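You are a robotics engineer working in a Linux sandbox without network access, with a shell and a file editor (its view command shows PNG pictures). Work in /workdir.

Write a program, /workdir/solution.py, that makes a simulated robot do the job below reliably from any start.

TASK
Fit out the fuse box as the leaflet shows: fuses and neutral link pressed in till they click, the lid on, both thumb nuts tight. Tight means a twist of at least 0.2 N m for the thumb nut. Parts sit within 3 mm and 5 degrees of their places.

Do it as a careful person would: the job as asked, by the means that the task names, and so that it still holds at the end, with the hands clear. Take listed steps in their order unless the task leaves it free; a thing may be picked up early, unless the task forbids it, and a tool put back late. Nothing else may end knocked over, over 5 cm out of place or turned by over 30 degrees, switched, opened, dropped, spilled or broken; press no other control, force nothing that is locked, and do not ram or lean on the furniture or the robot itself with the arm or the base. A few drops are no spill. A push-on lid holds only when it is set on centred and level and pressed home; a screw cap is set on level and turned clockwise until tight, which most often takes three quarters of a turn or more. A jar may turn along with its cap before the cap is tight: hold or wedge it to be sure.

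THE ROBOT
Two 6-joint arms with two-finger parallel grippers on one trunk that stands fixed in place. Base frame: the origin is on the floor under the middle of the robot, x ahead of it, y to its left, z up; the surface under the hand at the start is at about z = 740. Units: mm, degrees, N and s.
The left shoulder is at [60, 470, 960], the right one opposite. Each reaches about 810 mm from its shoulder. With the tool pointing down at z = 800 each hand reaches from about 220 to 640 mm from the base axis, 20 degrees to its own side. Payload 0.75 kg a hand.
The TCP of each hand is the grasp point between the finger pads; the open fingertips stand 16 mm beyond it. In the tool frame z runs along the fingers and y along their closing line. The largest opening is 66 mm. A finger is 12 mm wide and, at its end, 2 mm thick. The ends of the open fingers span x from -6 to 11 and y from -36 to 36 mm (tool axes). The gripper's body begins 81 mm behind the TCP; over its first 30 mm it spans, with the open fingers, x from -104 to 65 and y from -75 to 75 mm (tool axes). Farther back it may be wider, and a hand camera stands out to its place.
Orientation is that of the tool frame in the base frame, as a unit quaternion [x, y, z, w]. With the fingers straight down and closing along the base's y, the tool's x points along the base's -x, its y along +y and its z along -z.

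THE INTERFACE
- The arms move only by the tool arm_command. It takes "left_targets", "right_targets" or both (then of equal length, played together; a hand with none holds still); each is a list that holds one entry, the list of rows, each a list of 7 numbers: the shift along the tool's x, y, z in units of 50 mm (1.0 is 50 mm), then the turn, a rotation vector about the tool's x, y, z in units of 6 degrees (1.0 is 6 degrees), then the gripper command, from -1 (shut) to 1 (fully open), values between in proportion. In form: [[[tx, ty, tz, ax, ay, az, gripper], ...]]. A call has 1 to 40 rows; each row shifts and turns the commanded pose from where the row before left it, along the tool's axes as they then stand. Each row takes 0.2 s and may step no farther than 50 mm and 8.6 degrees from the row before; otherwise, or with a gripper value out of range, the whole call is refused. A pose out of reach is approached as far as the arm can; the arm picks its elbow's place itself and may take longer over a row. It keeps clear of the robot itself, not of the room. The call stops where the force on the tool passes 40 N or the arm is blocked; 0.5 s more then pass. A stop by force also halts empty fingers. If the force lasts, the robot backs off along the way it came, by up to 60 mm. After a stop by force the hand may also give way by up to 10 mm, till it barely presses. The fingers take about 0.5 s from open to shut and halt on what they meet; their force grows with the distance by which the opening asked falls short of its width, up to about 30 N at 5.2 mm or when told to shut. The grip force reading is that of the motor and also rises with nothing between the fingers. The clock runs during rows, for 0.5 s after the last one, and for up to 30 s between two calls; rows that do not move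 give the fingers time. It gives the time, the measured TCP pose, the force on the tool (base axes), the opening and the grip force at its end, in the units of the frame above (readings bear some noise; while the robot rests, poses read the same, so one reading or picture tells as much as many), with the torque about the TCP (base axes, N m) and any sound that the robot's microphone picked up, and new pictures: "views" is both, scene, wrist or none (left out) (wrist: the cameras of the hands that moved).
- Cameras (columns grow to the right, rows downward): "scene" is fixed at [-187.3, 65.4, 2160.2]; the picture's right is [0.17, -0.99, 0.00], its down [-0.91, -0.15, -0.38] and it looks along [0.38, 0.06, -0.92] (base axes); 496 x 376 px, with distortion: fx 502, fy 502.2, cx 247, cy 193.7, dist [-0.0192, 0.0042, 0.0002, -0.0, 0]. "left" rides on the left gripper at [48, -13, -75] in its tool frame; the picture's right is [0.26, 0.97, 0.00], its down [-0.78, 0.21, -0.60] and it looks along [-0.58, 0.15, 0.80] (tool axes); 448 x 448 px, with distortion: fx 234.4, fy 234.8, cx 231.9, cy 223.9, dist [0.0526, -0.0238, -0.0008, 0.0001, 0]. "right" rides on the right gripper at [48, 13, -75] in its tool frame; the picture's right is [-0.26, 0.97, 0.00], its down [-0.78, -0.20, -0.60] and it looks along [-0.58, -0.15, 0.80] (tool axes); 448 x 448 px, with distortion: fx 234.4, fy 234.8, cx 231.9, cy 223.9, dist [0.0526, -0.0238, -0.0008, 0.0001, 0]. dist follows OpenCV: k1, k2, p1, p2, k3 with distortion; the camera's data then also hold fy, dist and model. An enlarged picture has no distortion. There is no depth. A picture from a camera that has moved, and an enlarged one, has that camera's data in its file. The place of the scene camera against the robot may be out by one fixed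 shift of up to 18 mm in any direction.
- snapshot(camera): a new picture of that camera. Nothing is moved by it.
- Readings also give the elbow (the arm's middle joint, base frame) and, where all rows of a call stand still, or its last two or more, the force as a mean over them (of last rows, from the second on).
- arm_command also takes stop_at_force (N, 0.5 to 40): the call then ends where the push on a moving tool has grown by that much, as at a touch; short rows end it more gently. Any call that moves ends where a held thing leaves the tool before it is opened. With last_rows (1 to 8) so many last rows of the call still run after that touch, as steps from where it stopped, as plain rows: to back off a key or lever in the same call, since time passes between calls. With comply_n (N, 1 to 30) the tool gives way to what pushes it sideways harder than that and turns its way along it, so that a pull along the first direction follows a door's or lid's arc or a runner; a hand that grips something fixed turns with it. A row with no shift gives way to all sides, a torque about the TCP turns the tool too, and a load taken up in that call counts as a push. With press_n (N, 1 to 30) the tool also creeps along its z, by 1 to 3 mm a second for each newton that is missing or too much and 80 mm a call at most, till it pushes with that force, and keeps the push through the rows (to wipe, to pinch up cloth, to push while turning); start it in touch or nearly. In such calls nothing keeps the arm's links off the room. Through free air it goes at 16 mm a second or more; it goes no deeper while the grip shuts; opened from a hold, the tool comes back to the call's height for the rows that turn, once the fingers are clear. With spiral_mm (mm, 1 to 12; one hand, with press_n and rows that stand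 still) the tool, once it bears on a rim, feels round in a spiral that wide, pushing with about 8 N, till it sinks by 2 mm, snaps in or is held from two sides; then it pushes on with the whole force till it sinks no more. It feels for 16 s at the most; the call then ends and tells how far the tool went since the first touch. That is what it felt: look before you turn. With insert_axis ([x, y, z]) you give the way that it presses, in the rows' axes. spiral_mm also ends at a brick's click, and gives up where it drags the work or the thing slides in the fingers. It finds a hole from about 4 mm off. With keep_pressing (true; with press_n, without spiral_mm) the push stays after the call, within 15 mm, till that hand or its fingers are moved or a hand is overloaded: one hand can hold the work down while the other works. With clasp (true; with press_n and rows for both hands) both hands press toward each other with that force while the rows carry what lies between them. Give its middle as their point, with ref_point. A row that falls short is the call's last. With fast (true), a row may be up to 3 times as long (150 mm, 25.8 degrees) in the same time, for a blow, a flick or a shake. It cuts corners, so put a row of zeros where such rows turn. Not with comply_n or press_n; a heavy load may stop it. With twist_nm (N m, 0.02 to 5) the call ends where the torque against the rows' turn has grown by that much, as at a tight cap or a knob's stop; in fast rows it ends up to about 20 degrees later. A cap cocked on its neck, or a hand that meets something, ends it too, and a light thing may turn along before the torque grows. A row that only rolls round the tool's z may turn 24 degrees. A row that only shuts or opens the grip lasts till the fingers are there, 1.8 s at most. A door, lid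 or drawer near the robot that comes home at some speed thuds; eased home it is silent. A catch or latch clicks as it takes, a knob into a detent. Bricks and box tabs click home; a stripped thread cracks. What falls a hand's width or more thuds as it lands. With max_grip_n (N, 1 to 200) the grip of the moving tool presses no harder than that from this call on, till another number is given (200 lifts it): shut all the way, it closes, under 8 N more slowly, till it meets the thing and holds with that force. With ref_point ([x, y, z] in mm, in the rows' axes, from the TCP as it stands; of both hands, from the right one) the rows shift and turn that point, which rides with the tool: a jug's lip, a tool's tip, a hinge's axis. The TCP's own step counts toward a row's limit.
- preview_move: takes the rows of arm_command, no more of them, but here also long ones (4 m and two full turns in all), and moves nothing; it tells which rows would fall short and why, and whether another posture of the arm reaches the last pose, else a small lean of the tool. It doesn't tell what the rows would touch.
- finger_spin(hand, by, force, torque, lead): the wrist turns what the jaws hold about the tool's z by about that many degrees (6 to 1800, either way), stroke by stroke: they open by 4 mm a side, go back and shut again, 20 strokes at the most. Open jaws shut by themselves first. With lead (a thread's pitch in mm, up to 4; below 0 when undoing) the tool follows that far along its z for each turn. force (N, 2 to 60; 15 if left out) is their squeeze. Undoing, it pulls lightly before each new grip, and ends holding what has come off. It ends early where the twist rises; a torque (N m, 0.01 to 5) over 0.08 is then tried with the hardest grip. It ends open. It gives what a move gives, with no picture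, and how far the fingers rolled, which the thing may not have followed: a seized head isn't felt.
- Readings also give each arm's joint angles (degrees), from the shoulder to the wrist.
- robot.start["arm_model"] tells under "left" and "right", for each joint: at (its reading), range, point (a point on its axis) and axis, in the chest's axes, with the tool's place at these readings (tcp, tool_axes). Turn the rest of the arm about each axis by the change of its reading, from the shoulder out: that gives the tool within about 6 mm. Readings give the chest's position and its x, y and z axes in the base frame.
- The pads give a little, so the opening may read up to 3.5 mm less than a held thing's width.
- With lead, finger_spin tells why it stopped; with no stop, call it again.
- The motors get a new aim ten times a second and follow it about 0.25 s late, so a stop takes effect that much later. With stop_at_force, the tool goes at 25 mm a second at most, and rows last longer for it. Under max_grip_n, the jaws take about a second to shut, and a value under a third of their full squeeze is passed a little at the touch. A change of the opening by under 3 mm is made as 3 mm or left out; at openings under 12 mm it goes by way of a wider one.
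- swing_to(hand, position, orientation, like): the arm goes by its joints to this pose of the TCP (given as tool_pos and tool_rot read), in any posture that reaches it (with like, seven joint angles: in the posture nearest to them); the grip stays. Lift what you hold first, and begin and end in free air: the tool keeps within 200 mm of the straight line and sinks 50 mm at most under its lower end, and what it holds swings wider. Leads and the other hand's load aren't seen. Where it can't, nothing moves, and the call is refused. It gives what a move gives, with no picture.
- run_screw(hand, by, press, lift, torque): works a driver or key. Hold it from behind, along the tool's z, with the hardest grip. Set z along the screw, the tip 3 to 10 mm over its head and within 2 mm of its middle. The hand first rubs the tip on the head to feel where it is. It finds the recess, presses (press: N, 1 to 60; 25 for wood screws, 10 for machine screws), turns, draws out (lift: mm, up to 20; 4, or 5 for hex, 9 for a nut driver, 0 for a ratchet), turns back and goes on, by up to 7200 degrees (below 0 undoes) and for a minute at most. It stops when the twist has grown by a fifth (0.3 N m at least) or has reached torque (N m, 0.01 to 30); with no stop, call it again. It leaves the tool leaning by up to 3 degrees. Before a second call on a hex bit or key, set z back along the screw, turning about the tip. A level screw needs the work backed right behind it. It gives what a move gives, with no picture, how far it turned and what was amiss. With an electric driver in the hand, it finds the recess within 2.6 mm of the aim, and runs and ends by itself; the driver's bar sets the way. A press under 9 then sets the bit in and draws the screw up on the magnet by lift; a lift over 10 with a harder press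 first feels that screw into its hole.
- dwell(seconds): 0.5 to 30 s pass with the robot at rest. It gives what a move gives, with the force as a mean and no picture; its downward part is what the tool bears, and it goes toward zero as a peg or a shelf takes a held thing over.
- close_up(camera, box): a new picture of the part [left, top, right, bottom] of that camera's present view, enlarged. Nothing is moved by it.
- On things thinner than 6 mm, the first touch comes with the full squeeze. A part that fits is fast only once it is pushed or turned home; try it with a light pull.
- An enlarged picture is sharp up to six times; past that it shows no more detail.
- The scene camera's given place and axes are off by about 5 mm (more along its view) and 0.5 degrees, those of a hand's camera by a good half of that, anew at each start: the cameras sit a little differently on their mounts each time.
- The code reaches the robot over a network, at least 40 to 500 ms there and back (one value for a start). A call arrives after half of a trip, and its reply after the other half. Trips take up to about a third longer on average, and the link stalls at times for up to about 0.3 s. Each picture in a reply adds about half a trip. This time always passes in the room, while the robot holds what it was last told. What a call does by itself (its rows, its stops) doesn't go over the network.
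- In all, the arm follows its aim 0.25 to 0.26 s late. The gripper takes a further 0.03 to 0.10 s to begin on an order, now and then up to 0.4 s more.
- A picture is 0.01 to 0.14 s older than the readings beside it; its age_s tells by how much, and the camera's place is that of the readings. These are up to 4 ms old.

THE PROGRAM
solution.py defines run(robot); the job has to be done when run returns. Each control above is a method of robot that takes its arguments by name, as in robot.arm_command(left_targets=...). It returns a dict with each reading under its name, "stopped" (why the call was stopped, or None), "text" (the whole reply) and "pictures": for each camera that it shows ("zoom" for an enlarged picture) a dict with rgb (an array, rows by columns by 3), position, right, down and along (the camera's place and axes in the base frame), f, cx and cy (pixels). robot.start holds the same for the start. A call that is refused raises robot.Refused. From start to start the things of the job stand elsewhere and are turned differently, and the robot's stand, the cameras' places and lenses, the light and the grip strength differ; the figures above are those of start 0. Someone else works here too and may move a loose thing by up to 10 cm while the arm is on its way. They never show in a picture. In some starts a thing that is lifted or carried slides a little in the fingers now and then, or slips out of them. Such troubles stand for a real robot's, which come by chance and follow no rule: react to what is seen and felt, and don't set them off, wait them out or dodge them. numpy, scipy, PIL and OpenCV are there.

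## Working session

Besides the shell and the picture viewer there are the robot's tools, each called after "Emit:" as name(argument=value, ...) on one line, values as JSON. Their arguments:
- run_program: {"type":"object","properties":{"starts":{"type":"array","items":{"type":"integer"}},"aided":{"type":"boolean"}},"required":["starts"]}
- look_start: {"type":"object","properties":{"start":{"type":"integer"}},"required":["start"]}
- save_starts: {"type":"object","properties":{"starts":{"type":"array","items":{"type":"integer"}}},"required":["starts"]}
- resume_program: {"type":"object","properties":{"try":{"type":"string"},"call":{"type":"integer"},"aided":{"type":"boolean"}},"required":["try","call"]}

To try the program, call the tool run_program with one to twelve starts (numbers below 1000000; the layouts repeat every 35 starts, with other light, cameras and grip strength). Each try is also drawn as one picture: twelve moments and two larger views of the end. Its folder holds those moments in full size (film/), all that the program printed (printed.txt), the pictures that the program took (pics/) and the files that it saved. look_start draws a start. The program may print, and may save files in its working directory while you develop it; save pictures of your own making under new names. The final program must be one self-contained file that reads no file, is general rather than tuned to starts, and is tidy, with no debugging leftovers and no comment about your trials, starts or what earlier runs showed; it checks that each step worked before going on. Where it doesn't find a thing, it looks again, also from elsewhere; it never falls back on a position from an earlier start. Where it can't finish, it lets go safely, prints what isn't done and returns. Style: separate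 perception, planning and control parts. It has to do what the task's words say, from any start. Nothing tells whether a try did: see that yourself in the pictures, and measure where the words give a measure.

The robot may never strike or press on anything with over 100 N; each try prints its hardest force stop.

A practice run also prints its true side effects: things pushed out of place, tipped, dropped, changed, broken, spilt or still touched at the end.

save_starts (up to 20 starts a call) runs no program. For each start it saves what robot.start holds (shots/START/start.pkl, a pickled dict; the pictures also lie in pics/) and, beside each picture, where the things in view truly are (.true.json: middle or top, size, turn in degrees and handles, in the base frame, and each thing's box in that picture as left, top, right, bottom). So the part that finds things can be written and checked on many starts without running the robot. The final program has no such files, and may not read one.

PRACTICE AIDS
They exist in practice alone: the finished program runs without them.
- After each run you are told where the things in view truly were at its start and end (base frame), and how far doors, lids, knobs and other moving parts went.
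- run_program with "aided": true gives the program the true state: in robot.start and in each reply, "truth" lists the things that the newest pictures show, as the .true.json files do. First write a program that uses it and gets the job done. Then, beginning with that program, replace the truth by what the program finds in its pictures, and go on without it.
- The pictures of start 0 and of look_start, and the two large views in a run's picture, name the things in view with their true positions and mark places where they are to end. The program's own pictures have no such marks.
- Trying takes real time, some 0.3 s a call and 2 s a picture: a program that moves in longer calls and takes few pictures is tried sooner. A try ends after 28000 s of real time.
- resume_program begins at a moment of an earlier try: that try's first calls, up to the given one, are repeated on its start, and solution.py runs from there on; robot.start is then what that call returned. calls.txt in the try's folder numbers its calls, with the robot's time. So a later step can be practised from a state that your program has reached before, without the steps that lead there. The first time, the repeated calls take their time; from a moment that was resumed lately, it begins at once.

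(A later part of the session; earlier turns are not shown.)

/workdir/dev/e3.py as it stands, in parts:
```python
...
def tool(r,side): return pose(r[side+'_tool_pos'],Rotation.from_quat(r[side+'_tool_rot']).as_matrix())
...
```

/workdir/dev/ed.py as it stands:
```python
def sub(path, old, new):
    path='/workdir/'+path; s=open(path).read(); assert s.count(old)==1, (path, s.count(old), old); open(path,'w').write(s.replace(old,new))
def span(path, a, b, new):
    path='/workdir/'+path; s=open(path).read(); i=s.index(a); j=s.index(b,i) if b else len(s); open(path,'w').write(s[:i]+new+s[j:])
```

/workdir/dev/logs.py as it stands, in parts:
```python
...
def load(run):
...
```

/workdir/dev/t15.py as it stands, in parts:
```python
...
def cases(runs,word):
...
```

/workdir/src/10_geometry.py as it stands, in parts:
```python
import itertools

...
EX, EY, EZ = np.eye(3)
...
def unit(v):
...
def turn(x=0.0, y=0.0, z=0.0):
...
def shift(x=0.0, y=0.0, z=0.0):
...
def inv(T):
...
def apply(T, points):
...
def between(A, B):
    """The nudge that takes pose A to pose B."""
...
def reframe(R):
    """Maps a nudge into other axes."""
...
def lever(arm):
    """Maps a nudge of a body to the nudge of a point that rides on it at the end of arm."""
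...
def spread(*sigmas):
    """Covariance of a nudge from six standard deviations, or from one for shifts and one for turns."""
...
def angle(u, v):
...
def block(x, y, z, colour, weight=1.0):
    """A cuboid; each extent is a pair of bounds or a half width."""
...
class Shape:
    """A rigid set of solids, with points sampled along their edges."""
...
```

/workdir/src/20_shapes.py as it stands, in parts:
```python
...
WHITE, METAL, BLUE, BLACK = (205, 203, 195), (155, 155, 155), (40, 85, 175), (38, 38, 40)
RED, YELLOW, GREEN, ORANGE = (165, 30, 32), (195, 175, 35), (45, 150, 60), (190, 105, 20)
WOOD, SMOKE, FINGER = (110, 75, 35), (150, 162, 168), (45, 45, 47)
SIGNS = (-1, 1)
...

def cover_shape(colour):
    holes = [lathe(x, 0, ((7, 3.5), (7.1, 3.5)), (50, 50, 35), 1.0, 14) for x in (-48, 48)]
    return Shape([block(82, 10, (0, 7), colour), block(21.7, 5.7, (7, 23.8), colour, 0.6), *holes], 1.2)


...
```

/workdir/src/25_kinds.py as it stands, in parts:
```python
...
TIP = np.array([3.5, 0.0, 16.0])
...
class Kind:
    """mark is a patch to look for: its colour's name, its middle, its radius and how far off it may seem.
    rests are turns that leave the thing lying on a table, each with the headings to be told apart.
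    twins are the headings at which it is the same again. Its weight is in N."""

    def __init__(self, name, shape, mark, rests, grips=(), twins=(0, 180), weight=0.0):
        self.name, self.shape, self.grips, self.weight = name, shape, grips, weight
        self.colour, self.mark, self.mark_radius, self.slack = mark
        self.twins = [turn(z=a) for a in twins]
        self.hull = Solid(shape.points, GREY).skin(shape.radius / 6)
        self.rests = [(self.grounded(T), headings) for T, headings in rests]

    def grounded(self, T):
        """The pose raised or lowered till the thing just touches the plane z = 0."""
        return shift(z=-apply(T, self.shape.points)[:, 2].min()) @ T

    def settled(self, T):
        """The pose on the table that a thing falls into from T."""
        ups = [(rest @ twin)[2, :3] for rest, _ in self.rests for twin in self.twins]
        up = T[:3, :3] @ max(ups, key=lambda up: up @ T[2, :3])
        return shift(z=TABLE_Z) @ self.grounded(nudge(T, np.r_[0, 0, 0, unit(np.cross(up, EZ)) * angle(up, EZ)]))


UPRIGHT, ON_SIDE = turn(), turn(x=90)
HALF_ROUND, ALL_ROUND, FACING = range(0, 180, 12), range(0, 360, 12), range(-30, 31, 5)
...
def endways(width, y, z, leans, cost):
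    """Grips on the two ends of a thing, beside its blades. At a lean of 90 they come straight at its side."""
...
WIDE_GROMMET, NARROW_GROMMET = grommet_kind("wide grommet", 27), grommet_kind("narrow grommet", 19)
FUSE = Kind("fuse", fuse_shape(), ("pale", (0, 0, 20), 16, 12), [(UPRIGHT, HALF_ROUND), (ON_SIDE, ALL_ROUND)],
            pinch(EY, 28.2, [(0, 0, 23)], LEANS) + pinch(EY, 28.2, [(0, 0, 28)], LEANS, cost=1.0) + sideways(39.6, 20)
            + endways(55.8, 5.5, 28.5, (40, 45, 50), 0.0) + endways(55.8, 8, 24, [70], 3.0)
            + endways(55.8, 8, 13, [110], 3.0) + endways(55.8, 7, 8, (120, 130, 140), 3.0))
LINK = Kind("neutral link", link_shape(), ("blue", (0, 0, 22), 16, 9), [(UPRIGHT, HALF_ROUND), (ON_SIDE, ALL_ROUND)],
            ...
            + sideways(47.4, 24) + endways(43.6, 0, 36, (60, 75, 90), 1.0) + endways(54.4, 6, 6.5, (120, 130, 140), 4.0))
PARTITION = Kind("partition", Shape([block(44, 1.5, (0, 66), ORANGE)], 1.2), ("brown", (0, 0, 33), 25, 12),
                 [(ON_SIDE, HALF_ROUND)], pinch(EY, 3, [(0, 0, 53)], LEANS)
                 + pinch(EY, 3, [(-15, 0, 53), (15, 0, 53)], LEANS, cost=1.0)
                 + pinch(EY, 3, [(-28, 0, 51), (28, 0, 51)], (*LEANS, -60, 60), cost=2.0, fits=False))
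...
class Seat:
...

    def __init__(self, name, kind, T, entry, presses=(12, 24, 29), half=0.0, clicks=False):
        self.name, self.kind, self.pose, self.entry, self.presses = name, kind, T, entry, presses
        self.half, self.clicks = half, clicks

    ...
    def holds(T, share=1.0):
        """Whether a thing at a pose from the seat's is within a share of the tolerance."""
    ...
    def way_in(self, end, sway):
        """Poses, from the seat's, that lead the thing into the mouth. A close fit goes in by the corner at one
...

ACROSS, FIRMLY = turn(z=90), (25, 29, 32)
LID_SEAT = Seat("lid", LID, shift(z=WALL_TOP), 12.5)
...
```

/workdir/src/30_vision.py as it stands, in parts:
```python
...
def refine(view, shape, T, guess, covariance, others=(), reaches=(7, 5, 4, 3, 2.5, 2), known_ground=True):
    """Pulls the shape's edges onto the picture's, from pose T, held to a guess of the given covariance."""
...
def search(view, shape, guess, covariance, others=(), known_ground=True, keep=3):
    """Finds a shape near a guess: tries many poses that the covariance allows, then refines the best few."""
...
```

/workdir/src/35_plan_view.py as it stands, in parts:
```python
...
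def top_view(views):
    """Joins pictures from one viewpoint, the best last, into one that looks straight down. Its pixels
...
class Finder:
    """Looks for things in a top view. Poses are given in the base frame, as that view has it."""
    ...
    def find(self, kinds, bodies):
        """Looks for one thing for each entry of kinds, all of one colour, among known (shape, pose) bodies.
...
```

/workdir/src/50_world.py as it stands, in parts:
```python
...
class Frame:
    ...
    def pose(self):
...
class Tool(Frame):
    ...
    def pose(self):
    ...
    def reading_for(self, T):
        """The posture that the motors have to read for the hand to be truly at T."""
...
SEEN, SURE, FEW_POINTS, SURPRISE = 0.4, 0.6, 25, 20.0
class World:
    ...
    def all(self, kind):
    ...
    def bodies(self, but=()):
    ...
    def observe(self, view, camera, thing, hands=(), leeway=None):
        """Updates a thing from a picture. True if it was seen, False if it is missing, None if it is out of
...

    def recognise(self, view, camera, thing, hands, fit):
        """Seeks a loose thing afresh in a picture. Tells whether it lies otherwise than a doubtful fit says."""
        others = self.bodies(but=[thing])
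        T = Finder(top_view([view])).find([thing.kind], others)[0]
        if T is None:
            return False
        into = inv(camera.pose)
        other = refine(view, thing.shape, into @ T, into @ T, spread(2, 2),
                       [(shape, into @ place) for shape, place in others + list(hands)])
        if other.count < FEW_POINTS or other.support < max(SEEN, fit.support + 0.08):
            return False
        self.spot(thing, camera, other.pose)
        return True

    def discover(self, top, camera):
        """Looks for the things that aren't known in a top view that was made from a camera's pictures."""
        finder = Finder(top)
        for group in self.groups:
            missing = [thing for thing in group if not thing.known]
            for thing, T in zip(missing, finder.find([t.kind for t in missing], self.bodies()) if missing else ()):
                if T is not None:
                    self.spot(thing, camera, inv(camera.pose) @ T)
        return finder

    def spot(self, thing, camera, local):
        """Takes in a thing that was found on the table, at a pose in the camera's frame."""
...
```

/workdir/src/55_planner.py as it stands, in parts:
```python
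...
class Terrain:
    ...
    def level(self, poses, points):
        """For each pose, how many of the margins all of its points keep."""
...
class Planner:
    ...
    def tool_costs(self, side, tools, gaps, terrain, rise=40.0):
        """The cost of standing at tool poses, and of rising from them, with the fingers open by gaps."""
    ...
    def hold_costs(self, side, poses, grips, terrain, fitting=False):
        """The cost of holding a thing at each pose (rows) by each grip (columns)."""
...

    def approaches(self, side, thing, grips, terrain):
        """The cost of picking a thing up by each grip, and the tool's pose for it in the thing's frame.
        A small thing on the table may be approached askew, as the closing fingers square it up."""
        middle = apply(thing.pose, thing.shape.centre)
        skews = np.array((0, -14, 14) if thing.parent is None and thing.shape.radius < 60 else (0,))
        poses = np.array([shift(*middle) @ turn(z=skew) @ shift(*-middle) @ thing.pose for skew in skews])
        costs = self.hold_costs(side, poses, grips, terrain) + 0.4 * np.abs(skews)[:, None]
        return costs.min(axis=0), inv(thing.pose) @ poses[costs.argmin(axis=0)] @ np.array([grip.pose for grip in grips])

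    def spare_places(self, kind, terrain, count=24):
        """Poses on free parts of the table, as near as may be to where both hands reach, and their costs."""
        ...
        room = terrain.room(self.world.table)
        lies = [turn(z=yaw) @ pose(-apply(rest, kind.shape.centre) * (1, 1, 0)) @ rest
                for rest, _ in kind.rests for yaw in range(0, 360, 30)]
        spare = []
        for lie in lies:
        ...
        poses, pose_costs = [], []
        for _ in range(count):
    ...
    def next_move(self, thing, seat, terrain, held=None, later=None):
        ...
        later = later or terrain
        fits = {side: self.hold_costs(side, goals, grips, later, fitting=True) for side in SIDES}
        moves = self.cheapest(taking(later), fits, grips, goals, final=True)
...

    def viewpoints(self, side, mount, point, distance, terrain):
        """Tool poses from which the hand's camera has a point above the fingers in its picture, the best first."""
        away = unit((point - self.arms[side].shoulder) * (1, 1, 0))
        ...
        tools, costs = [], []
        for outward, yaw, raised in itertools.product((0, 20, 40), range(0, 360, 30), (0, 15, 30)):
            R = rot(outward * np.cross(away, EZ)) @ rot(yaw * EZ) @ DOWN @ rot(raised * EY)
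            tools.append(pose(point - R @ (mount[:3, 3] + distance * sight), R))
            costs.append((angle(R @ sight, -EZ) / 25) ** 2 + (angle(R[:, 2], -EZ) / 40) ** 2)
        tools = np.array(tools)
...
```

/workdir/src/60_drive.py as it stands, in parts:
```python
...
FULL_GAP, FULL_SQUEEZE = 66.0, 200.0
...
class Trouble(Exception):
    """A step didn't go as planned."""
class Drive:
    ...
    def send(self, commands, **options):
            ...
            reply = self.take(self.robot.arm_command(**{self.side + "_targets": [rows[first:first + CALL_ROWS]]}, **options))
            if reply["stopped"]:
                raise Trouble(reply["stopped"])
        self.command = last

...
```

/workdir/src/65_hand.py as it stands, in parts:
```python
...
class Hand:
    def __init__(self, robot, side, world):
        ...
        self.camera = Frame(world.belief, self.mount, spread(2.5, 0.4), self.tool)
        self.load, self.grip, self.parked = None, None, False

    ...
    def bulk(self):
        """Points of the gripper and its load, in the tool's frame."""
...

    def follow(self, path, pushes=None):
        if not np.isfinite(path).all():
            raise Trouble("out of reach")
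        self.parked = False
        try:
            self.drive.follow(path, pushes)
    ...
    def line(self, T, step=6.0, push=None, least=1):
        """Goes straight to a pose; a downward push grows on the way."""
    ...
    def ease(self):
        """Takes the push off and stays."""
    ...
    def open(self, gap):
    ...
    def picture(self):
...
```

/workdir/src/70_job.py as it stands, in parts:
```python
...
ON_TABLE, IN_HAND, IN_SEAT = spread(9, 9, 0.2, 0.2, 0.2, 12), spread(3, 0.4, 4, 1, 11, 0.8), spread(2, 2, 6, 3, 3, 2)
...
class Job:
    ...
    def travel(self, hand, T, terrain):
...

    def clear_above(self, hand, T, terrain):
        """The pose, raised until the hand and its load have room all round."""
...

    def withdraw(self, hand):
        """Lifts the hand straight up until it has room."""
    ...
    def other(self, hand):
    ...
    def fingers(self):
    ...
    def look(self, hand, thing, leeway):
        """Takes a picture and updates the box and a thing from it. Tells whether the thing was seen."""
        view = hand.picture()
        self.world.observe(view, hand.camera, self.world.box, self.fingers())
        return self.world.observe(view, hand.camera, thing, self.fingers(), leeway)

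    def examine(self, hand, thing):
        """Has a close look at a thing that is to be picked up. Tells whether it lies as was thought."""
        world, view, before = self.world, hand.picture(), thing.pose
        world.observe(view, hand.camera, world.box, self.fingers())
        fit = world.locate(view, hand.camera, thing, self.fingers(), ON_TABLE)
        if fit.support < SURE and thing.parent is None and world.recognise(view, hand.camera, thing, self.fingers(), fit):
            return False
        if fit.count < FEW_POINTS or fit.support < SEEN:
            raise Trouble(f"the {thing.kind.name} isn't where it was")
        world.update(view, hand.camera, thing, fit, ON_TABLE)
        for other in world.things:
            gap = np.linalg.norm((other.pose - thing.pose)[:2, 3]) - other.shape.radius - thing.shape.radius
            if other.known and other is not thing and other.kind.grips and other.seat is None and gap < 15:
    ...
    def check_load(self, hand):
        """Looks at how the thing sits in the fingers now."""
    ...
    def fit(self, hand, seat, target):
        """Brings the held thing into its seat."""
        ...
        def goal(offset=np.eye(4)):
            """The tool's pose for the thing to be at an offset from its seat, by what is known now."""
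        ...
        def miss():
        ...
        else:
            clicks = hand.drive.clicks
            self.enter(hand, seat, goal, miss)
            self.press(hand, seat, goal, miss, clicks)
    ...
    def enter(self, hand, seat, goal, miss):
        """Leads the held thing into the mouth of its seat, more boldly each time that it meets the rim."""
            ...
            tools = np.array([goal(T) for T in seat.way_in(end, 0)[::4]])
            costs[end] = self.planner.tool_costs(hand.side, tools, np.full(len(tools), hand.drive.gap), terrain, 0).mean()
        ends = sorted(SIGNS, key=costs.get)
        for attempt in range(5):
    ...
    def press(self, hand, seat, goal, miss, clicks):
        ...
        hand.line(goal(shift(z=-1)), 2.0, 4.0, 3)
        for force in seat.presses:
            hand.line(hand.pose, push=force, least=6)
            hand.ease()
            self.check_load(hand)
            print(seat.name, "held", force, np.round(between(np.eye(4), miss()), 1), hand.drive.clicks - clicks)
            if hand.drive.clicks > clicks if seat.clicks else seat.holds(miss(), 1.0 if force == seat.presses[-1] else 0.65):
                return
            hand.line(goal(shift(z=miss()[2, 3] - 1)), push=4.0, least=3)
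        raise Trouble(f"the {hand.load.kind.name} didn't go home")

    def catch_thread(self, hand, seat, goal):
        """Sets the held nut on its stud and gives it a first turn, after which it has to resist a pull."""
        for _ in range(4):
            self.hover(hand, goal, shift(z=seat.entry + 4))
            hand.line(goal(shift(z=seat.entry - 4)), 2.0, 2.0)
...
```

```bash
cd /workdir/dev && python3 - <<'E'
from ed import *
sub('src/20_shapes.py','''def cover_shape(colour):''','''def partition_shape():
    """Its faces mirror their surroundings at a slant, so that its lower edge is hardly to be trusted."""
    shape = Shape([block(44, 1.5, (0, 66), ORANGE)], 1.2)
    shape.weight = np.interp(shape.sample[:, 2], (0, 15), (0.15, 1.0))
    return shape


def cover_shape(colour):''')
sub('src/25_kinds.py','''Shape([block(44, 1.5, (0, 66), ORANGE)], 1.2)''','''partition_shape()''')
E
cat > t17.py <<'E'
from t15 import *
import copy
def variant(w,col,half=1.5):
    s=Shape([block(44,half,(0,66),col)],1.2); s.weight=np.interp(s.sample[:,2],(0,15),(w,1.0)); return s
V={'old':variant(1,ORANGE),'w.15':variant(.15,ORANGE),'bright':variant(.15,(235,135,30)),'w.02':variant(.02,(215,120,25))}
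for cs in cases(['017_start0','017_start1','017_start2','017_start8','018_start0','018_start2','019_start6'],'partition'):
    if cs['gap']>4: continue
    kw=cs['kw']; cam=kw['camera']; tool=kw['tools'][cs['side']][0]; g=kw['guess']; v=cs['view']
    boxes=[T for k,T in kw['things'] if k=='fuse box']; B=boxes[0]; Bt=np.array([23.4+50*round((B[0,3]-28)/50),50*round((B[1,3]-5)/50),740])
    def show(P):
        T=inv(B)@cam@P; return apply(T,(0,0,33))+Bt, angle(T[:3,2],EZ)
    p,_=show(g); tr=[t for t in cs['truth'] if t['name']=='partition']
    if not tr or cs['side']!='left': continue
    tr=min(tr,key=lambda t:np.linalg.norm(p-t['centre']))
    local=inv(tool)@cam@g; pivot=lever(local[:3,3]-TIP+6*EZ); R=reframe((inv(cam)@tool)[:3,:3])
    narrow=2.5*R@(spread(0.5,0.25,0.5,0.4,0.8,0.4)+pivot@spread(0.3,0.1,0.3,0.2,0.6,0.2)@pivot.T)@R.T+spread(.7,.5); wide=narrow+R@pivot@IN_HAND@pivot.T@R.T
    def err(P):
        p,a=show(P); return f"{np.linalg.norm(p-tr['centre']):4.1f}/{abs(a-tr['tilt']):2.0f}"
    out=[]
    for k,s in V.items():
        a=search(v,s,g,narrow,cs['others']); b=search(v,s,g,wide,cs['others'])
        out.append(f"{a.support:.2f} {err(a.pose)} {b.merit-a.merit:+.2f} {err(b.pose)}")
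    print(cs['run'][1:3],cs['run'][-1],'%3d'%cs['call'],err(g),' | '.join(out),flush=True)
E
python3 t17.py
```

```text
17 2  43  1.6/ 0 0.61  1.0/ 0 +0.00  1.4/ 1 | 0.65  1.0/ 0 +0.01  1.4/ 1 | 0.69  1.0/ 0 +0.00  1.4/ 0 | 0.68  1.0/ 0 +0.01  1.4/ 0
17 2  45  0.9/ 0 0.56  1.0/ 0 -0.00  1.2/ 0 | 0.62  1.0/ 0 -0.00  1.2/ 0 | 0.67  1.0/ 0 -0.00  1.1/ 0 | 0.65  1.0/ 0 -0.00  1.1/ 0
17 2  48  1.9/ 1 0.58  1.9/ 0 +0.01  1.8/ 0 | 0.61  1.9/ 1 +0.02  1.7/ 1 | 0.65  1.9/ 1 +0.02  1.7/ 1 | 0.64  1.9/ 1 +0.02  1.7/ 1
17 2  54  1.6/ 1 0.60  1.6/ 1 +0.01  1.5/ 1 | 0.63  1.6/ 1 +0.01  1.5/ 1 | 0.67  1.6/ 1 -0.00  1.5/ 1 | 0.66  1.6/ 1 +0.00  1.5/ 1
17 2  83  1.7/ 1 0.55  1.3/ 1 +0.03  1.1/ 0 | 0.64  1.3/ 1 +0.03  1.1/ 0 | 0.67  1.3/ 1 +0.03  1.1/ 0 | 0.68  1.3/ 1 +0.03  1.0/ 0
17 2  85  1.6/ 1 0.53  1.5/ 1 +0.01  1.5/ 0 | 0.62  1.5/ 1 +0.02  1.5/ 0 | 0.66  1.5/ 1 +0.01  1.5/ 0 | 0.66  1.5/ 1 +0.01  1.5/ 1
17 2  90  3.6/ 8 0.60  3.5/ 7 +0.03  3.7/ 7 | 0.70  3.4/ 7 +0.01  3.0/ 4 | 0.73  3.4/ 7 +0.01  3.0/ 4 | 0.74  3.4/ 7 +0.02  3.0/ 4
17 2  96  7.2/16 0.53  6.6/16 +0.09  5.4/13 | 0.61  6.6/16 +0.12  5.2/11 | 0.63  6.6/16 +0.13  5.2/11 | 0.64  6.6/16 +0.13  5.2/11
17 2 100  7.9/16 0.59  7.4/16 -0.01  6.5/13 | 0.70  7.4/16 -0.01  6.5/12 | 0.71  7.4/16 +0.02  6.5/12 | 0.73  7.4/16 +0.00  6.5/12
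17 2 107  8.9/ 8 0.53  8.9/ 8 +0.08  7.5/11 | 0.64  8.9/ 8 +0.05  7.9/12 | 0.65  8.9/ 8 +0.06  7.9/12 | 0.67  8.9/ 8 +0.05  7.9/12
17 2 109  7.7/ 6 0.55  7.7/ 7 +0.08  6.5/ 9 | 0.67  7.7/ 7 +0.03  7.1/ 9 | 0.69  7.7/ 7 +0.03  7.1/ 9 | 0.71  7.7/ 7 +0.02  7.2/ 9
17 2 113  6.6/14 0.57  6.7/14 +0.13  7.9/ 9 | 0.72  6.7/14 -0.00  6.1/11 | 0.73  6.7/14 +0.01  6.1/11 | 0.76  6.7/14 +0.00  6.2/11
17 2 119  7.8/16 0.62  7.6/16 +0.08  8.5/12 | 0.73  7.6/16 +0.02  7.0/14 | 0.74  7.6/16 +0.02  7.0/15 | 0.76  7.6/16 +0.03  7.0/14
17 2 123  7.9/17 0.58  7.8/17 +0.10  8.9/13 | 0.72  7.8/17 -0.02  7.4/15 | 0.73  7.8/17 -0.01  7.4/15 | 0.76  7.8/17 -0.01  7.4/15
17 2 127  8.4/17 0.67  8.5/17 +0.02  9.1/15 | 0.74  8.4/17 -0.01  8.1/17 | 0.75  8.4/17 -0.01  8.1/17 | 0.77  8.4/17 -0.01  8.1/16
17 2 132  4.5/15 0.56  4.6/15 +0.08  4.2/12 | 0.70  4.6/15 +0.03  5.0/15 | 0.71  4.6/15 +0.03  5.0/15 | 0.73  4.6/15 +0.02  5.0/15
17 2 134  4.3/14 0.63  4.4/14 +0.02  3.8/11 | 0.74  4.4/14 +0.00  4.6/13 | 0.76  4.4/14 +0.00  4.6/13 | 0.78  4.4/14 +0.00  4.6/13
17 2 138  4.2/14 0.68  4.2/13 +0.01  4.5/13 | 0.76  4.2/13 +0.01  3.6/13 | 0.78  4.2/13 +0.00  4.2/12 | 0.79  4.2/13 -0.00  4.1/12
17 2 144  4.5/ 9 0.52  5.0/ 9 +0.05  5.8/ 9 | 0.59  5.0/ 9 +0.07  5.7/ 9 | 0.63  5.0/ 9 +0.07  5.7/ 9 | 0.66  4.9/ 9 +0.04  5.7/ 9
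17 2 148  3.4/ 7 0.46  3.9/ 7 +0.10  5.1/ 4 | 0.57  3.9/ 7 +0.09  4.7/ 7 | 0.60  3.9/ 7 +0.09  4.7/ 7 | 0.61  3.9/ 7 +0.08  4.7/ 7
17 2 155  4.1/ 0 0.48  4.3/ 0 +0.06  4.0/ 2 | 0.59  4.4/ 0 +0.04  5.0/ 2 | 0.61  4.4/ 0 +0.03  5.0/ 2 | 0.63  4.4/ 0 +0.04  5.0/ 2
17 2 158  3.5/ 1 0.64  3.5/ 1 +0.00  3.9/ 1 | 0.70  3.5/ 1 +0.00  4.0/ 1 | 0.73  3.5/ 1 +0.00  4.0/ 1 | 0.73  3.5/ 1 +0.00  4.0/ 0
17 2 162  3.8/ 0 0.56  3.8/ 0 -0.00  4.2/ 1 | 0.66  3.8/ 0 -0.00  4.2/ 1 | 0.70  3.8/ 0 -0.00  4.2/ 1 | 0.70  3.8/ 0 -0.00  4.2/ 0
17 2 168  5.8/ 3 0.66  6.0/ 3 +0.14  6.7/ 1 | 0.66  6.0/ 3 +0.15  6.7/ 1 | 0.66  6.0/ 3 +0.14  6.7/ 1 | 0.66  6.0/ 3 +0.15  6.7/ 1
17 2 200  1.4/ 0 0.57  1.3/ 0 +0.01  1.5/ 1 | 0.63  1.3/ 1 +0.01  1.5/ 0 | 0.67  1.3/ 1 +0.01  1.5/ 0 | 0.66  1.3/ 1 +0.01  1.5/ 0
17 2 202  1.4/ 1 0.54  1.4/ 0 +0.01  1.8/ 0 | 0.63  1.4/ 0 +0.00  1.8/ 0 | 0.67  1.4/ 0 +0.01  1.8/ 0 | 0.67  1.4/ 0 +0.00  1.8/ 0
17 2 204  1.7/ 1 0.52  1.7/ 1 +0.00  2.0/ 0 | 0.62  1.7/ 1 +0.01  2.0/ 0 | 0.66  1.7/ 1 +0.01  2.0/ 0 | 0.66  1.7/ 1 +0.01  2.0/ 0
17 2 207  3.7/ 4 0.48  3.7/ 4 +0.02  2.5/ 4 | 0.59  3.7/ 4 -0.01  4.3/ 2 | 0.62  3.7/ 4 -0.00  3.5/ 4 | 0.64  3.7/ 4 -0.01  3.8/ 3
17 2 209  4.6/ 4 0.46  4.5/ 4 +0.08  3.0/ 6 | 0.62  4.5/ 4 -0.01  4.5/ 4 | 0.65  4.5/ 4 -0.01  4.5/ 4 | 0.67  4.5/ 4 +0.02  3.8/ 3
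17 2 212  4.2/11 0.61  3.9/11 +0.02  4.8/ 8 | 0.66  3.9/11 -0.00  3.9/12 | 0.70  3.8/11 -0.01  3.9/12 | 0.70  3.8/11 +0.00  3.8/12
17 2 218  5.9/13 0.55  4.9/13 +0.07  4.5/13 | 0.61  4.8/13 +0.07  3.8/12 | 0.64  4.8/13 +0.07  3.8/12 | 0.64  4.8/13 +0.08  3.8/12
17 2 222  5.0/16 0.54  4.4/16 +0.02  4.4/16 | 0.62  4.3/16 +0.01  3.3/14 | 0.65  4.3/16 +0.01  3.3/14 | 0.66  4.3/16 +0.02  3.3/14
17 2 229  4.5/ 8 0.47  4.4/ 8 +0.01  2.0/12 | 0.59  4.4/ 8 +0.00  3.4/11 | 0.61  4.4/ 8 +0.00  3.4/12 | 0.63  4.4/ 8 +0.01  3.4/11
17 2 231  4.6/ 8 0.45  4.4/ 8 +0.14  2.4/11 | 0.57  4.4/ 8 +0.04  3.6/11 | 0.60  4.4/ 8 +0.04  3.6/11 | 0.61  4.4/ 8 +0.03  3.6/11
17 2 234  4.0/15 0.55  4.1/14 +0.04  4.4/13 | 0.64  4.0/15 +0.00  3.6/13 | 0.67  4.0/15 +0.01  2.8/14 | 0.68  4.0/15 +0.01  3.6/13
17 2 240  4.7/15 0.58  4.4/14 +0.06  4.7/14 | 0.64  4.3/15 +0.03  4.1/14 | 0.67  4.3/15 +0.03  4.1/14 | 0.68  4.3/15 +0.04  4.1/14
17 2 244  4.7/16 0.60  4.5/16 -0.00  4.5/16 | 0.67  4.5/16 -0.02  4.0/15 | 0.70  4.5/16 -0.02  4.0/15 | 0.70  4.4/16 -0.02  3.9/14
17 2 251  4.3/ 8 0.47  4.4/ 8 +0.01  3.7/12 | 0.59  4.4/ 8 +0.01  3.9/11 | 0.61  4.4/ 8 +0.01  3.8/11 | 0.63  4.4/ 8 +0.01  3.9/11
17 2 254  3.7/ 4 0.47  3.6/ 4 +0.01  3.3/ 3 | 0.54  3.5/ 4 +0.01  3.4/ 5 | 0.60  3.5/ 4 +0.00  3.0/ 4 | 0.59  3.5/ 4 +0.01  3.4/ 5
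17 2 258  4.2/ 1 0.54  4.3/ 1 +0.01  4.3/ 0 | 0.60  4.3/ 1 +0.01  4.4/ 1 | 0.64  4.3/ 1 +0.01  4.4/ 1 | 0.64  4.3/ 1 +0.01  4.4/ 1
17 2 264  5.9/ 7 0.36  6.1/ 7 +0.17  5.0/ 2 | 0.38  6.1/ 7 +0.19  5.0/ 2 | 0.40  6.1/ 7 +0.22  5.0/ 2 | 0.40  6.1/ 7 +0.22  5.0/ 2
17 2 268  6.1/ 2 0.58  6.0/ 2 +0.03  6.2/ 0 | 0.59  6.0/ 2 +0.04  6.2/ 0 | 0.63  6.0/ 2 +0.03  6.2/ 0 | 0.61  6.0/ 2 +0.03  6.2/ 0
18 0  85  1.0/ 0 0.67  0.8/ 1 +0.00  1.1/ 1 | 0.72  0.8/ 1 -0.00  1.1/ 0 | 0.74  0.8/ 1 +0.00  1.1/ 0 | 0.74  0.8/ 1 -0.00  1.1/ 0
18 0  87  0.7/ 0 0.69  0.6/ 0 -0.00  0.7/ 0 | 0.77  0.6/ 0 +0.00  0.7/ 0 | 0.79  0.6/ 0 +0.00  0.7/ 0 | 0.79  0.6/ 0 +0.00  0.6/ 0
18 0  89  0.9/ 0 0.67  0.8/ 0 +0.00  1.0/ 0 | 0.73  0.8/ 0 +0.00  1.0/ 1 | 0.76  0.8/ 0 +0.00  1.0/ 1 | 0.75  0.9/ 0 -0.00  1.1/ 1
18 0  94  0.4/ 0 0.67  0.4/ 0 +0.07  0.6/ 1 | 0.72  0.5/ 0 +0.01  0.6/ 1 | 0.76  0.5/ 0 +0.01  0.6/ 1 | 0.75  0.5/ 0 +0.00  0.6/ 1
18 2  43  1.5/ 0 0.60  1.5/ 0 +0.00  1.7/ 0 | 0.65  1.5/ 0 +0.00  1.6/ 0 | 0.68  1.5/ 0 +0.00  1.6/ 0 | 0.67  1.5/ 0 +0.00  1.6/ 0
18 2  45  1.7/ 0 0.58  1.7/ 0 -0.00  1.9/ 0 | 0.63  1.7/ 0 -0.00  1.9/ 0 | 0.67  1.7/ 0 -0.00  1.9/ 0 | 0.66  1.7/ 0 -0.00  1.9/ 0
18 2  47  1.4/ 0 0.58  1.5/ 0 +0.00  1.8/ 0 | 0.62  1.5/ 0 +0.00  1.8/ 1 | 0.67  1.5/ 0 -0.00  1.8/ 0 | 0.65  1.5/ 0 +0.00  1.7/ 1
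18 2  52  1.8/ 0 0.66  1.7/ 0 +0.01  1.9/ 1 | 0.66  1.7/ 0 +0.01  1.9/ 1 | 0.71  1.7/ 0 +0.00  1.9/ 1 | 0.69  1.7/ 0 +0.00  1.9/ 1
18 2  83  1.6/ 1 0.55  1.4/ 1 +0.01  1.3/ 0 | 0.67  1.4/ 1 -0.00  1.3/ 0 | 0.69  1.4/ 1 +0.00  1.4/ 0 | 0.70  1.4/ 1 -0.00  1.4/ 0
18 2  85  1.7/ 1 0.53  1.6/ 0 +0.01  1.6/ 0 | 0.64  1.6/ 0 +0.01  1.6/ 0 | 0.68  1.6/ 0 +0.01  1.6/ 0 | 0.68  1.6/ 0 +0.01  1.6/ 0
18 2  88  1.2/ 1 0.54  1.2/ 1 +0.00  1.1/ 1 | 0.61  1.2/ 1 +0.00  1.1/ 1 | 0.65  1.2/ 1 +0.00  1.1/ 1 | 0.64  1.2/ 1 +0.00  1.1/ 1
18 2  94  1.3/ 0 0.69  1.3/ 0 -0.00  1.4/ 1 | 0.69  1.3/ 0 -0.00  1.4/ 1 | 0.72  1.3/ 0 -0.00  1.4/ 1 | 0.70  1.3/ 0 -0.00  1.4/ 1
19 6 386  0.5/ 0 0.56  0.6/ 0 +0.00  0.7/ 0 | 0.64  0.6/ 0 -0.00  0.8/ 1 | 0.66  0.6/ 0 +0.00  0.8/ 1 | 0.67  0.6/ 0 -0.00  0.8/ 1
19 6 388  0.7/ 0 0.53  0.6/ 0 +0.00  0.6/ 1 | 0.61  0.6/ 0 +0.00  0.6/ 1 | 0.64  0.6/ 0 +0.00  0.6/ 1 | 0.65  0.7/ 0 -0.00  0.7/ 0
19 6 390  0.8/ 0 0.41  0.8/ 0 +0.01  0.9/ 0 | 0.48  0.8/ 0 +0.00  0.9/ 0 | 0.52  0.8/ 0 -0.15  4.5/10 | 0.52  0.8/ 0 -0.01  1.0/ 0
19 6 395  0.5/ 0 0.40  0.5/ 0 +0.10  0.6/ 0 | 0.48  0.5/ 0 +0.02  0.6/ 0 | 0.52  0.5/ 0 +0.02  0.6/ 0 | 0.52  0.5/ 0 +0.01  0.6/ 0
19 6 425  1.3/ 0 0.49  1.1/ 0 +0.02  1.8/ 0 | 0.65  1.1/ 0 +0.02  1.8/ 0 | 0.67  1.1/ 0 +0.02  1.8/ 0 | 0.70  1.2/ 0 +0.02  1.8/ 0
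19 6 427  1.7/ 0 0.49  1.5/ 0 +0.01  1.4/ 1 | 0.58  1.6/ 0 +0.01  1.4/ 1 | 0.61  1.6/ 0 +0.02  1.4/ 1 | 0.61  1.6/ 0 +0.01  1.5/ 0
19 6 429  1.0/ 0 0.37  1.0/ 0 +0.05  4.8/ 5 | 0.47  1.0/ 0 +0.00  1.1/ 0 | 0.49  1.0/ 0 -0.01  1.0/ 0 | 0.50  1.0/ 0 -0.18  3.3/ 9
19 6 432  6.3/ 3 0.56  5.2/ 4 +0.03  2.8/ 4 | 0.68  5.1/ 4 +0.03  2.5/ 3 | 0.69  5.1/ 4 +0.03  2.5/ 3 | 0.71  5.1/ 4 +0.04  2.5/ 3
19 6 434  5.6/ 2 0.52  5.1/ 2 +0.02  3.7/ 0 | 0.61  5.2/ 2 +0.01  3.8/ 1 | 0.63  5.1/ 2 +0.02  3.7/ 1 | 0.64  5.2/ 2 +0.01  3.9/ 1
19 6 438  4.5/ 0 0.36  4.6/ 1 +0.17  3.1/ 1 | 0.39  4.5/ 1 +0.21  3.0/ 1 | 0.40  4.5/ 1 +0.24  3.1/ 1 | 0.41  4.5/ 1 +0.22  3.0/ 1
19 6 441  4.6/ 2 0.45  4.5/ 2 +0.08  3.9/ 4 | 0.59  4.4/ 2 +0.05  3.4/ 3 | 0.63  4.4/ 2 +0.04  3.5/ 3 | 0.65  4.4/ 2 +0.05  3.5/ 3
19 6 443  4.0/ 3 0.45  3.9/ 3 +0.00  3.0/ 3 | 0.50  3.9/ 3 +0.02  3.1/ 3 | 0.55  3.9/ 3 +0.01  3.1/ 3 | 0.54  3.9/ 3 +0.02  3.3/ 3
19 6 445  3.6/ 4 0.41  3.5/ 4 +0.18  4.1/ 2 | 0.57  3.5/ 4 -0.01  2.9/ 4 | 0.59  3.5/ 4 -0.00  2.9/ 4 | 0.62  3.5/ 4 -0.00  2.9/ 4
19 6 451  3.8/ 3 0.41  4.9/ 2 +0.20  4.2/ 0 | 0.46  3.7/ 2 +0.05  2.8/ 2 | 0.49  3.7/ 2 +0.04  2.8/ 2 | 0.51  3.7/ 2 +0.04  2.8/ 2
19 6 455  3.8/ 3 0.52  3.8/ 2 +0.09  3.7/ 1 | 0.59  3.7/ 2 +0.01  3.0/ 2 | 0.61  3.7/ 2 +0.02  3.0/ 2 | 0.64  3.7/ 2 +0.01  3.0/ 2
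19 6 459  3.4/ 3 0.55  3.5/ 2 +0.02  3.5/ 2 | 0.53  3.4/ 3 +0.02  3.1/ 2 | 0.57  3.4/ 3 +0.02  3.1/ 3 | 0.58  3.3/ 2 -0.01  2.9/ 2
19 6 470 20.6/11 0.38 20.8/10 -0.14 17.0/14 | 0.38 20.8/10 +0.17 14.7/ 6 | 0.35 20.8/10 +0.21 14.5/ 6 | 0.36 20.8/10 +0.22 15.9/ 6
19 6 472 20.9/10 0.35 21.7/ 8 +0.21 14.2/ 3 | 0.31 21.7/ 8 +0.15 15.2/ 5 | 0.27 21.7/ 8 +0.36 15.0/ 4 | 0.29 21.6/ 8 +0.35 15.0/ 4
19 6 476 14.3/21 0.30 13.4/21 +0.25 14.5/21 | 0.32 13.3/21 +0.00 13.6/21 | 0.33 13.4/21 +0.04 14.2/21 | 0.37 13.2/20 -0.03 13.6/21
19 6 479 16.3/ 9 0.38 16.2/ 9 +0.14 13.6/ 4 | 0.37 16.2/ 9 +0.17 14.8/ 7 | 0.41 16.2/ 9 +0.14 13.6/ 5 | 0.38 16.2/ 9 +0.18 14.8/ 7
19 6 481 15.6/ 9 0.29 15.5/ 9 +0.08 14.1/ 9 | 0.29 15.5/ 9 +0.08 14.1/ 9 | 0.33 15.5/ 9 +0.11 14.1/10 | 0.30 15.5/ 9 +0.09 14.1/ 9
19 6 483 16.0/17 0.61 16.2/16 +0.02 15.8/12 | 0.40 16.1/16 +0.19 15.7/12 | 0.26 15.8/17 +0.35 15.7/11 | 0.23 15.5/17 +0.21 15.7/14
19 6 486 17.4/15 0.47 17.3/15 +0.16 15.9/18 | 0.48 17.3/15 +0.10 16.3/ 7 | 0.51 17.3/15 +0.12 16.3/ 6 | 0.50 17.3/15 +0.14 15.7/18
19 6 488 17.1/20 0.64 16.7/20 -0.00 16.3/20 | 0.62 16.8/20 +0.01 16.3/20 | 0.67 16.7/20 +0.01 16.3/21 | 0.65 16.7/20 +0.00 16.3/21
19 6 493 16.2/18 0.53 16.1/19 +0.01 16.8/19 | 0.53 16.0/19 +0.08 17.1/15 | 0.58 16.0/19 -0.04 16.8/19 | 0.56 16.1/19 -0.04 16.9/19
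19 6 496 16.4/ 8 0.57 16.5/ 8 +0.01 15.5/ 7 | 0.57 16.4/ 8 -0.01 16.2/ 8 | 0.60 16.5/ 8 +0.00 16.2/ 8 | 0.58 16.5/ 8 -0.01 15.6/ 5
19 6 498 16.5/ 8 0.57 16.3/ 7 +0.01 15.7/ 7 | 0.57 16.3/ 7 -0.17 15.7/12 | 0.59 16.3/ 7 -0.00 15.7/ 7 | 0.58 16.3/ 7 -0.01 15.6/ 6
19 6 500 16.3/18 0.54 16.2/18 +0.00 17.1/18 | 0.53 16.3/19 +0.07 16.9/16 | 0.59 16.3/19 -0.02 17.0/19 | 0.56 16.3/19 -0.02 17.0/19
19 6 503 16.1/17 0.60 16.1/17 +0.01 15.8/17 | 0.62 16.2/17 -0.00 15.9/17 | 0.66 16.1/17 -0.05 15.9/19 | 0.64 16.2/17 +0.00 16.0/16
19 6 505 15.5/17 0.47 15.5/17 +0.01 15.0/17 | 0.45 15.4/17 +0.02 15.4/17 | 0.51 15.5/17 +0.05 15.2/ 9 | 0.49 15.5/17 +0.01 15.3/18
19 6 508 16.5/21 0.55 16.2/21 +0.04 17.8/21 | 0.39 16.4/20 +0.03 17.5/20 | 0.43 16.4/20 -0.06 17.3/20 | 0.37 16.4/20 -0.05 17.4/20
19 6 513 16.0/16 0.65 15.8/16 +0.00 14.9/16 | 0.65 15.8/16 -0.04 15.5/14 | 0.70 15.8/16 -0.10 14.3/19 | 0.68 15.8/16 -0.07 15.5/14
19 6 515 16.0/16 0.53 15.9/16 +0.01 15.4/17 | 0.51 15.9/16 -0.02 15.6/15 | 0.57 15.9/16 +0.00 15.1/16 | 0.55 15.9/16 +0.00 15.4/17
19 6 518 17.4/24 0.12 17.6/23 +0.09 17.8/24 | 0.25 17.5/22 -0.13 17.9/18 | 0.17 17.4/23 -0.04 17.6/19 | 0.20 17.4/22 -0.01 18.1/22
19 6 521 15.7/ 6 0.54 15.7/ 6 +0.03 15.7/ 5 | 0.54 15.7/ 6 +0.02 15.5/ 5 | 0.57 15.7/ 6 +0.02 15.5/ 5 | 0.56 15.7/ 6 +0.01 15.1/ 4
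19 6 523 16.2/ 6 0.50 16.2/ 6 +0.02 16.0/ 3 | 0.52 16.0/ 5 -0.03 15.6/ 2 | 0.53 16.3/ 6 +0.02 16.3/ 4 | 0.54 16.0/ 5 +0.00 16.5/ 8
19 6 525 16.6/18 0.57 16.5/18 +0.06 17.2/16 | 0.53 16.5/18 +0.01 17.1/18 | 0.58 16.5/18 +0.00 16.8/18 | 0.55 16.5/18 -0.14 16.8/15
19 6 528 16.4/17 0.60 16.3/17 -0.02 15.8/19 | 0.61 16.3/17 -0.02 15.4/20 | 0.65 16.3/17 +0.00 15.7/17 | 0.62 16.3/17 +0.02 15.7/18
19 6 530 15.8/18 0.59 15.7/18 +0.01 15.9/19 | 0.59 15.7/18 +0.01 15.8/19 | 0.64 15.7/18 -0.03 15.4/22 | 0.62 15.7/18 -0.02 15.4/23
19 6 532 17.2/19 0.63 17.3/19 +0.04 17.7/15 | 0.62 17.3/19 +0.03 18.0/16 | 0.65 17.3/19 +0.00 17.9/16 | 0.63 17.3/18 -0.21 17.6/16
19 6 535 16.5/ 5 0.55 16.5/ 4 +0.01 17.1/ 4 | 0.54 16.5/ 4 -0.01 16.8/ 4 | 0.58 16.5/ 4 -0.01 16.7/ 3 | 0.56 16.5/ 4 -0.02 16.7/ 3
```

```bash
cd /workdir/dev && sed -n 1,25p ../src/10_geometry.py && python3 - <<'E'
from ed import *
J='src/70_job.py'; P='src/55_planner.py'; K='src/25_kinds.py'; W='src/50_world.py'; H='src/65_hand.py'; D='src/60_drive.py'
sub('src/20_shapes.py','(190, 105, 20)','(230, 130, 30)')
# kinds
sub(K,'''    twins are the headings at which it is the same again. Its weight is in N."""

    def __init__(self, name, shape, mark, rests, grips=(), twins=(0, 180), weight=0.0):
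        self.name, self.shape, self.grips, self.weight = name, shape, grips, weight''','''    twins are the headings at which it is the same again; after a flip it only looks much the same.
    Its weight is in N."""

    def __init__(self, name, shape, mark, rests, grips=(), twins=(0, 180), flips=(), weight=0.0):
        self.name, self.shape, self.grips, self.flips, self.weight = name, shape, grips, flips, weight''')
sub(K,'''UPRIGHT, ON_SIDE = turn(), turn(x=90)''','''UPRIGHT, ON_SIDE, UPSIDE_DOWN = turn(), turn(x=90), turn(x=180)''')
sub(K,'''("pale", (0, 0, 20), 16, 12), [(UPRIGHT, HALF_ROUND), (ON_SIDE, ALL_ROUND)],
''','''("pale", (0, 0, 20), 16, 12),
            [(UPRIGHT, HALF_ROUND), (ON_SIDE, ALL_ROUND), (UPSIDE_DOWN, ())],
''')
sub(K,'''endways(55.8, 7, 8, (120, 130, 140), 3.0))''','''endways(55.8, 7, 8, (120, 130, 140), 3.0),
            flips=[shift(z=40) @ UPSIDE_DOWN])''')
# world
span(W,'''    def recognise(''','''    def discover(''','''    def recognise(self, view, camera, thing, hands, fit):
        """Tells whether a loose thing lies otherwise than a fit says: the other way up, or, if the fit is
        doubtful, anywhere else in the picture."""
        others, into, kind = self.bodies(but=[thing]), inv(camera.pose), thing.kind
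        rivals = [(kind.settled(camera.pose @ fit.pose @ flip), 0.02) for flip in kind.flips]
        if fit.support < SURE:
            rivals += [(T, 0.08) for T in Finder(top_view([view])).find([kind], others) if T is not None]
        best, most = None, 0.0
        for T, lead in rivals:
            rival = refine(view, thing.shape, into @ T, into @ T, spread(2, 2),
                           [(shape, into @ place) for shape, place in others + list(hands)])
            if rival.count >= FEW_POINTS and rival.support > max(SEEN, fit.support + lead, most):
                best, most = rival.pose, rival.support
        if best is not None:
            self.spot(thing, camera, best)
        return best is not None

''')
sub(J,'''        if fit.support < SURE and thing.parent is None and world.recognise(''','''        if thing.parent is None and world.recognise(''')
# planner
sub(P,'''        lies = [turn(z=yaw) @ pose(-apply(rest, kind.shape.centre) * (1, 1, 0)) @ rest
                for rest, _ in kind.rests for yaw in range(0, 360, 30)]''','''        lies = [turn(z=yaw) @ pose(-apply(rest, kind.shape.centre) * (1, 1, 0)) @ rest
                for rest, headings in kind.rests if headings for yaw in range(0, 360, 30)]''')
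sub(P,'''    def approaches(self''','''    def fit_costs(self, side, seat, goals, grips, terrain):
        """Like hold_costs, for leading a thing into a seat by the better of its two ways in."""
        costs = self.hold_costs(side, goals, grips, terrain, True)
        if not seat.half:
            return costs
        slanted = [self.hold_costs(side, np.array(goals) @ seat.way_in(end, 0)[4], grips, terrain, True) for end in SIGNS]
        return (costs + np.minimum(*slanted)) / 2

    def approaches(self''')
sub(P,'''self.hold_costs(side, goals, grips, later, fitting=True)''','''self.fit_costs(side, seat, goals, grips, later)''')
sub(P,'''    def viewpoints(self, side, mount, point, distance, terrain):
        """Tool poses from which the hand's camera has a point above the fingers in its picture, the best first."""''','''    def viewpoints(self, side, mount, point, distance, terrain, way=-EZ):
        """Tool poses from which the hand's camera, looking about a given way, has a point above the fingers in
        its picture; the best first."""''')
sub(P,'''itertools.product((0, 20, 40), range''','''itertools.product((0, 20, 40, 60), range''')
sub(P,'''(angle(R @ sight, -EZ) / 25) ** 2 + (angle(R[:, 2], -EZ) / 40) ** 2''','''(angle(R @ sight, way) / 20) ** 2 + (angle(R[:, 2], way) / 40) ** 2''')
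# hand, drive
sub(H,'''self.load, self.grip, self.parked = None, None, False''','''self.load, self.grip, self.parked, self.watching = None, None, False, False''')
sub(H,'''        self.parked = False
        try:''','''        self.parked = self.watching = False
        try:''')
sub(H,'''    def follow(self, path''','''    def reaches(self, poses):
        low, high = (self.drive.kinematics.range + (1.5, -1.5)).T
        postures = self.tool.reading_for(poses)
        return np.all((postures > low) & (postures < high), axis=-1) & (postures[..., 2] > 24)

    def follow(self, path''')
sub(D,'''            if reply["stopped"]:
                raise''','''            if reply["stopped"]:
                self.push = np.zeros(3)
                raise''')
# job
span(J,'''    def clear_above(''','''    def withdraw(''','''    def clear_above(self, hand, T, terrain, pulls=(0,)):
        """The pose, raised until the hand and its load have room all round, and drawn toward the shoulder by
        the first of the pulls that brings it within reach."""
        inward = unit((hand.drive.kinematics.shoulder - T[:3, 3]) * (1, 1, 0))
        poses = np.array([[pose(pull * inward + rise * EZ) @ T for pull in pulls] for rise in range(0, 150, 5)])
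        reached = hand.reaches(poses)
        poses = poses[np.arange(len(poses)), reached.argmax(axis=1)][reached.any(axis=1)]
        if not len(poses):
            raise Trouble("out of reach")
        return poses[np.argmax(np.minimum(terrain.level(poses, hand.bulk()), 4))]

    def go_above(self, hand, T):
        terrain = self.terrain(hand)
        self.travel(hand, self.clear_above(hand, T, terrain, range(0, 70, 5)), terrain)

''')
sub(J,'''        """Takes a picture and updates the box and a thing from it. Tells whether the thing was seen."""
        view = hand.picture()
        self.world.observe(view, hand.camera, self.world.box, self.fingers())
        return self.world.observe(view, hand.camera, thing, self.fingers(), leeway)
''','''        """Takes a picture and updates the box and a thing from it. Tells whether the thing was seen.
        If the other hand is watching, that has the first say."""
        watched = self.other(hand).watching and self.look(self.other(hand), thing, 2 * leeway)
        view = hand.picture()
        self.world.observe(view, hand.camera, self.world.box, self.fingers())
        return self.world.observe(view, hand.camera, thing, self.fingers(), None if watched else leeway) or watched

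    def watch(self, hand, target):
        """Posts the other hand where it sees the face of a plate that the holding hand sees only edge on."""
        watcher, middle = self.other(hand), apply(target, hand.load.shape.centre) + 25 * EZ
        across = target[:3, 1] * np.sign(target[:3, 1] @ (middle - watcher.drive.kinematics.shoulder))
        terrain = self.terrain(watcher)
        for T in self.planner.viewpoints(watcher.side, watcher.mount, middle, 250, terrain, unit(across - 0.7 * EZ))[:1]:
            watcher.open(FULL_GAP)
            self.travel(watcher, T, terrain)
            watcher.watching = True
''')
sub(J,'''            clicks = hand.drive.clicks
            self.enter(''','''            if thing.kind is PARTITION and not self.other(hand).watching:
                self.go_above(hand, goal(shift(z=seat.entry + 25)))
                self.watch(hand, target)
            clicks = hand.drive.clicks
            self.enter(''')
sub(J,'''            costs[end] = self.planner.tool_costs(hand.side, tools, np.full(len(tools), hand.drive.gap), terrain, 0).mean()
''','''            each = self.planner.tool_costs(hand.side, tools, np.full(len(tools), hand.drive.gap), terrain, 0)
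            costs[end] = np.minimum(each, 60).mean() + 100 * (not hand.reaches(tools).all())
''')
span(J,'''        for force in seat.presses:''','''    def catch_thread(''','''        for force in seat.presses:
            with contextlib.suppress(Trouble):
                hand.line(hand.pose, push=force, least=6)
            hand.ease()
            self.check_load(hand)
            print(seat.name, "held", force, np.round(between(np.eye(4), miss()), 1), hand.drive.clicks - clicks)
            if hand.drive.clicks > clicks if seat.clicks else seat.holds(miss(), 0.65):
                return
            hand.line(goal(shift(z=miss()[2, 3] - 1)), push=4.0, least=3)
        hand.ease()
        if not seat.holds(miss(), 0.4 if seat.clicks else 1.5):
            raise Trouble(f"the {hand.load.kind.name} didn't go home")

''')
sub(K,'(25, 29, 32)','(26, 32, 37, 42)')
sub(K,'presses=(12, 24, 29)','presses=(12, 24, 31)')
sub('src/10_geometry.py','import itertools','import contextlib\nimport itertools')
E
```

```text
import itertools

import cv2
import numpy as np
from scipy.linalg import block_diag
from scipy.optimize import linear_sum_assignment
from scipy.spatial import ConvexHull
from scipy.spatial.transform import Rotation


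# =====================================================================================
# Geometry. Lengths in mm, angles in degrees; a pose is a 4 x 4 matrix.
# =====================================================================================

RAD = np.pi / 180
EX, EY, EZ = np.eye(3)
TABLE_Z = 740.0


def unit(v):
    v = np.asarray(v, float)
    return v / np.maximum(np.linalg.norm(v, axis=-1, keepdims=True), 1e-12)


def rot(vector):
```

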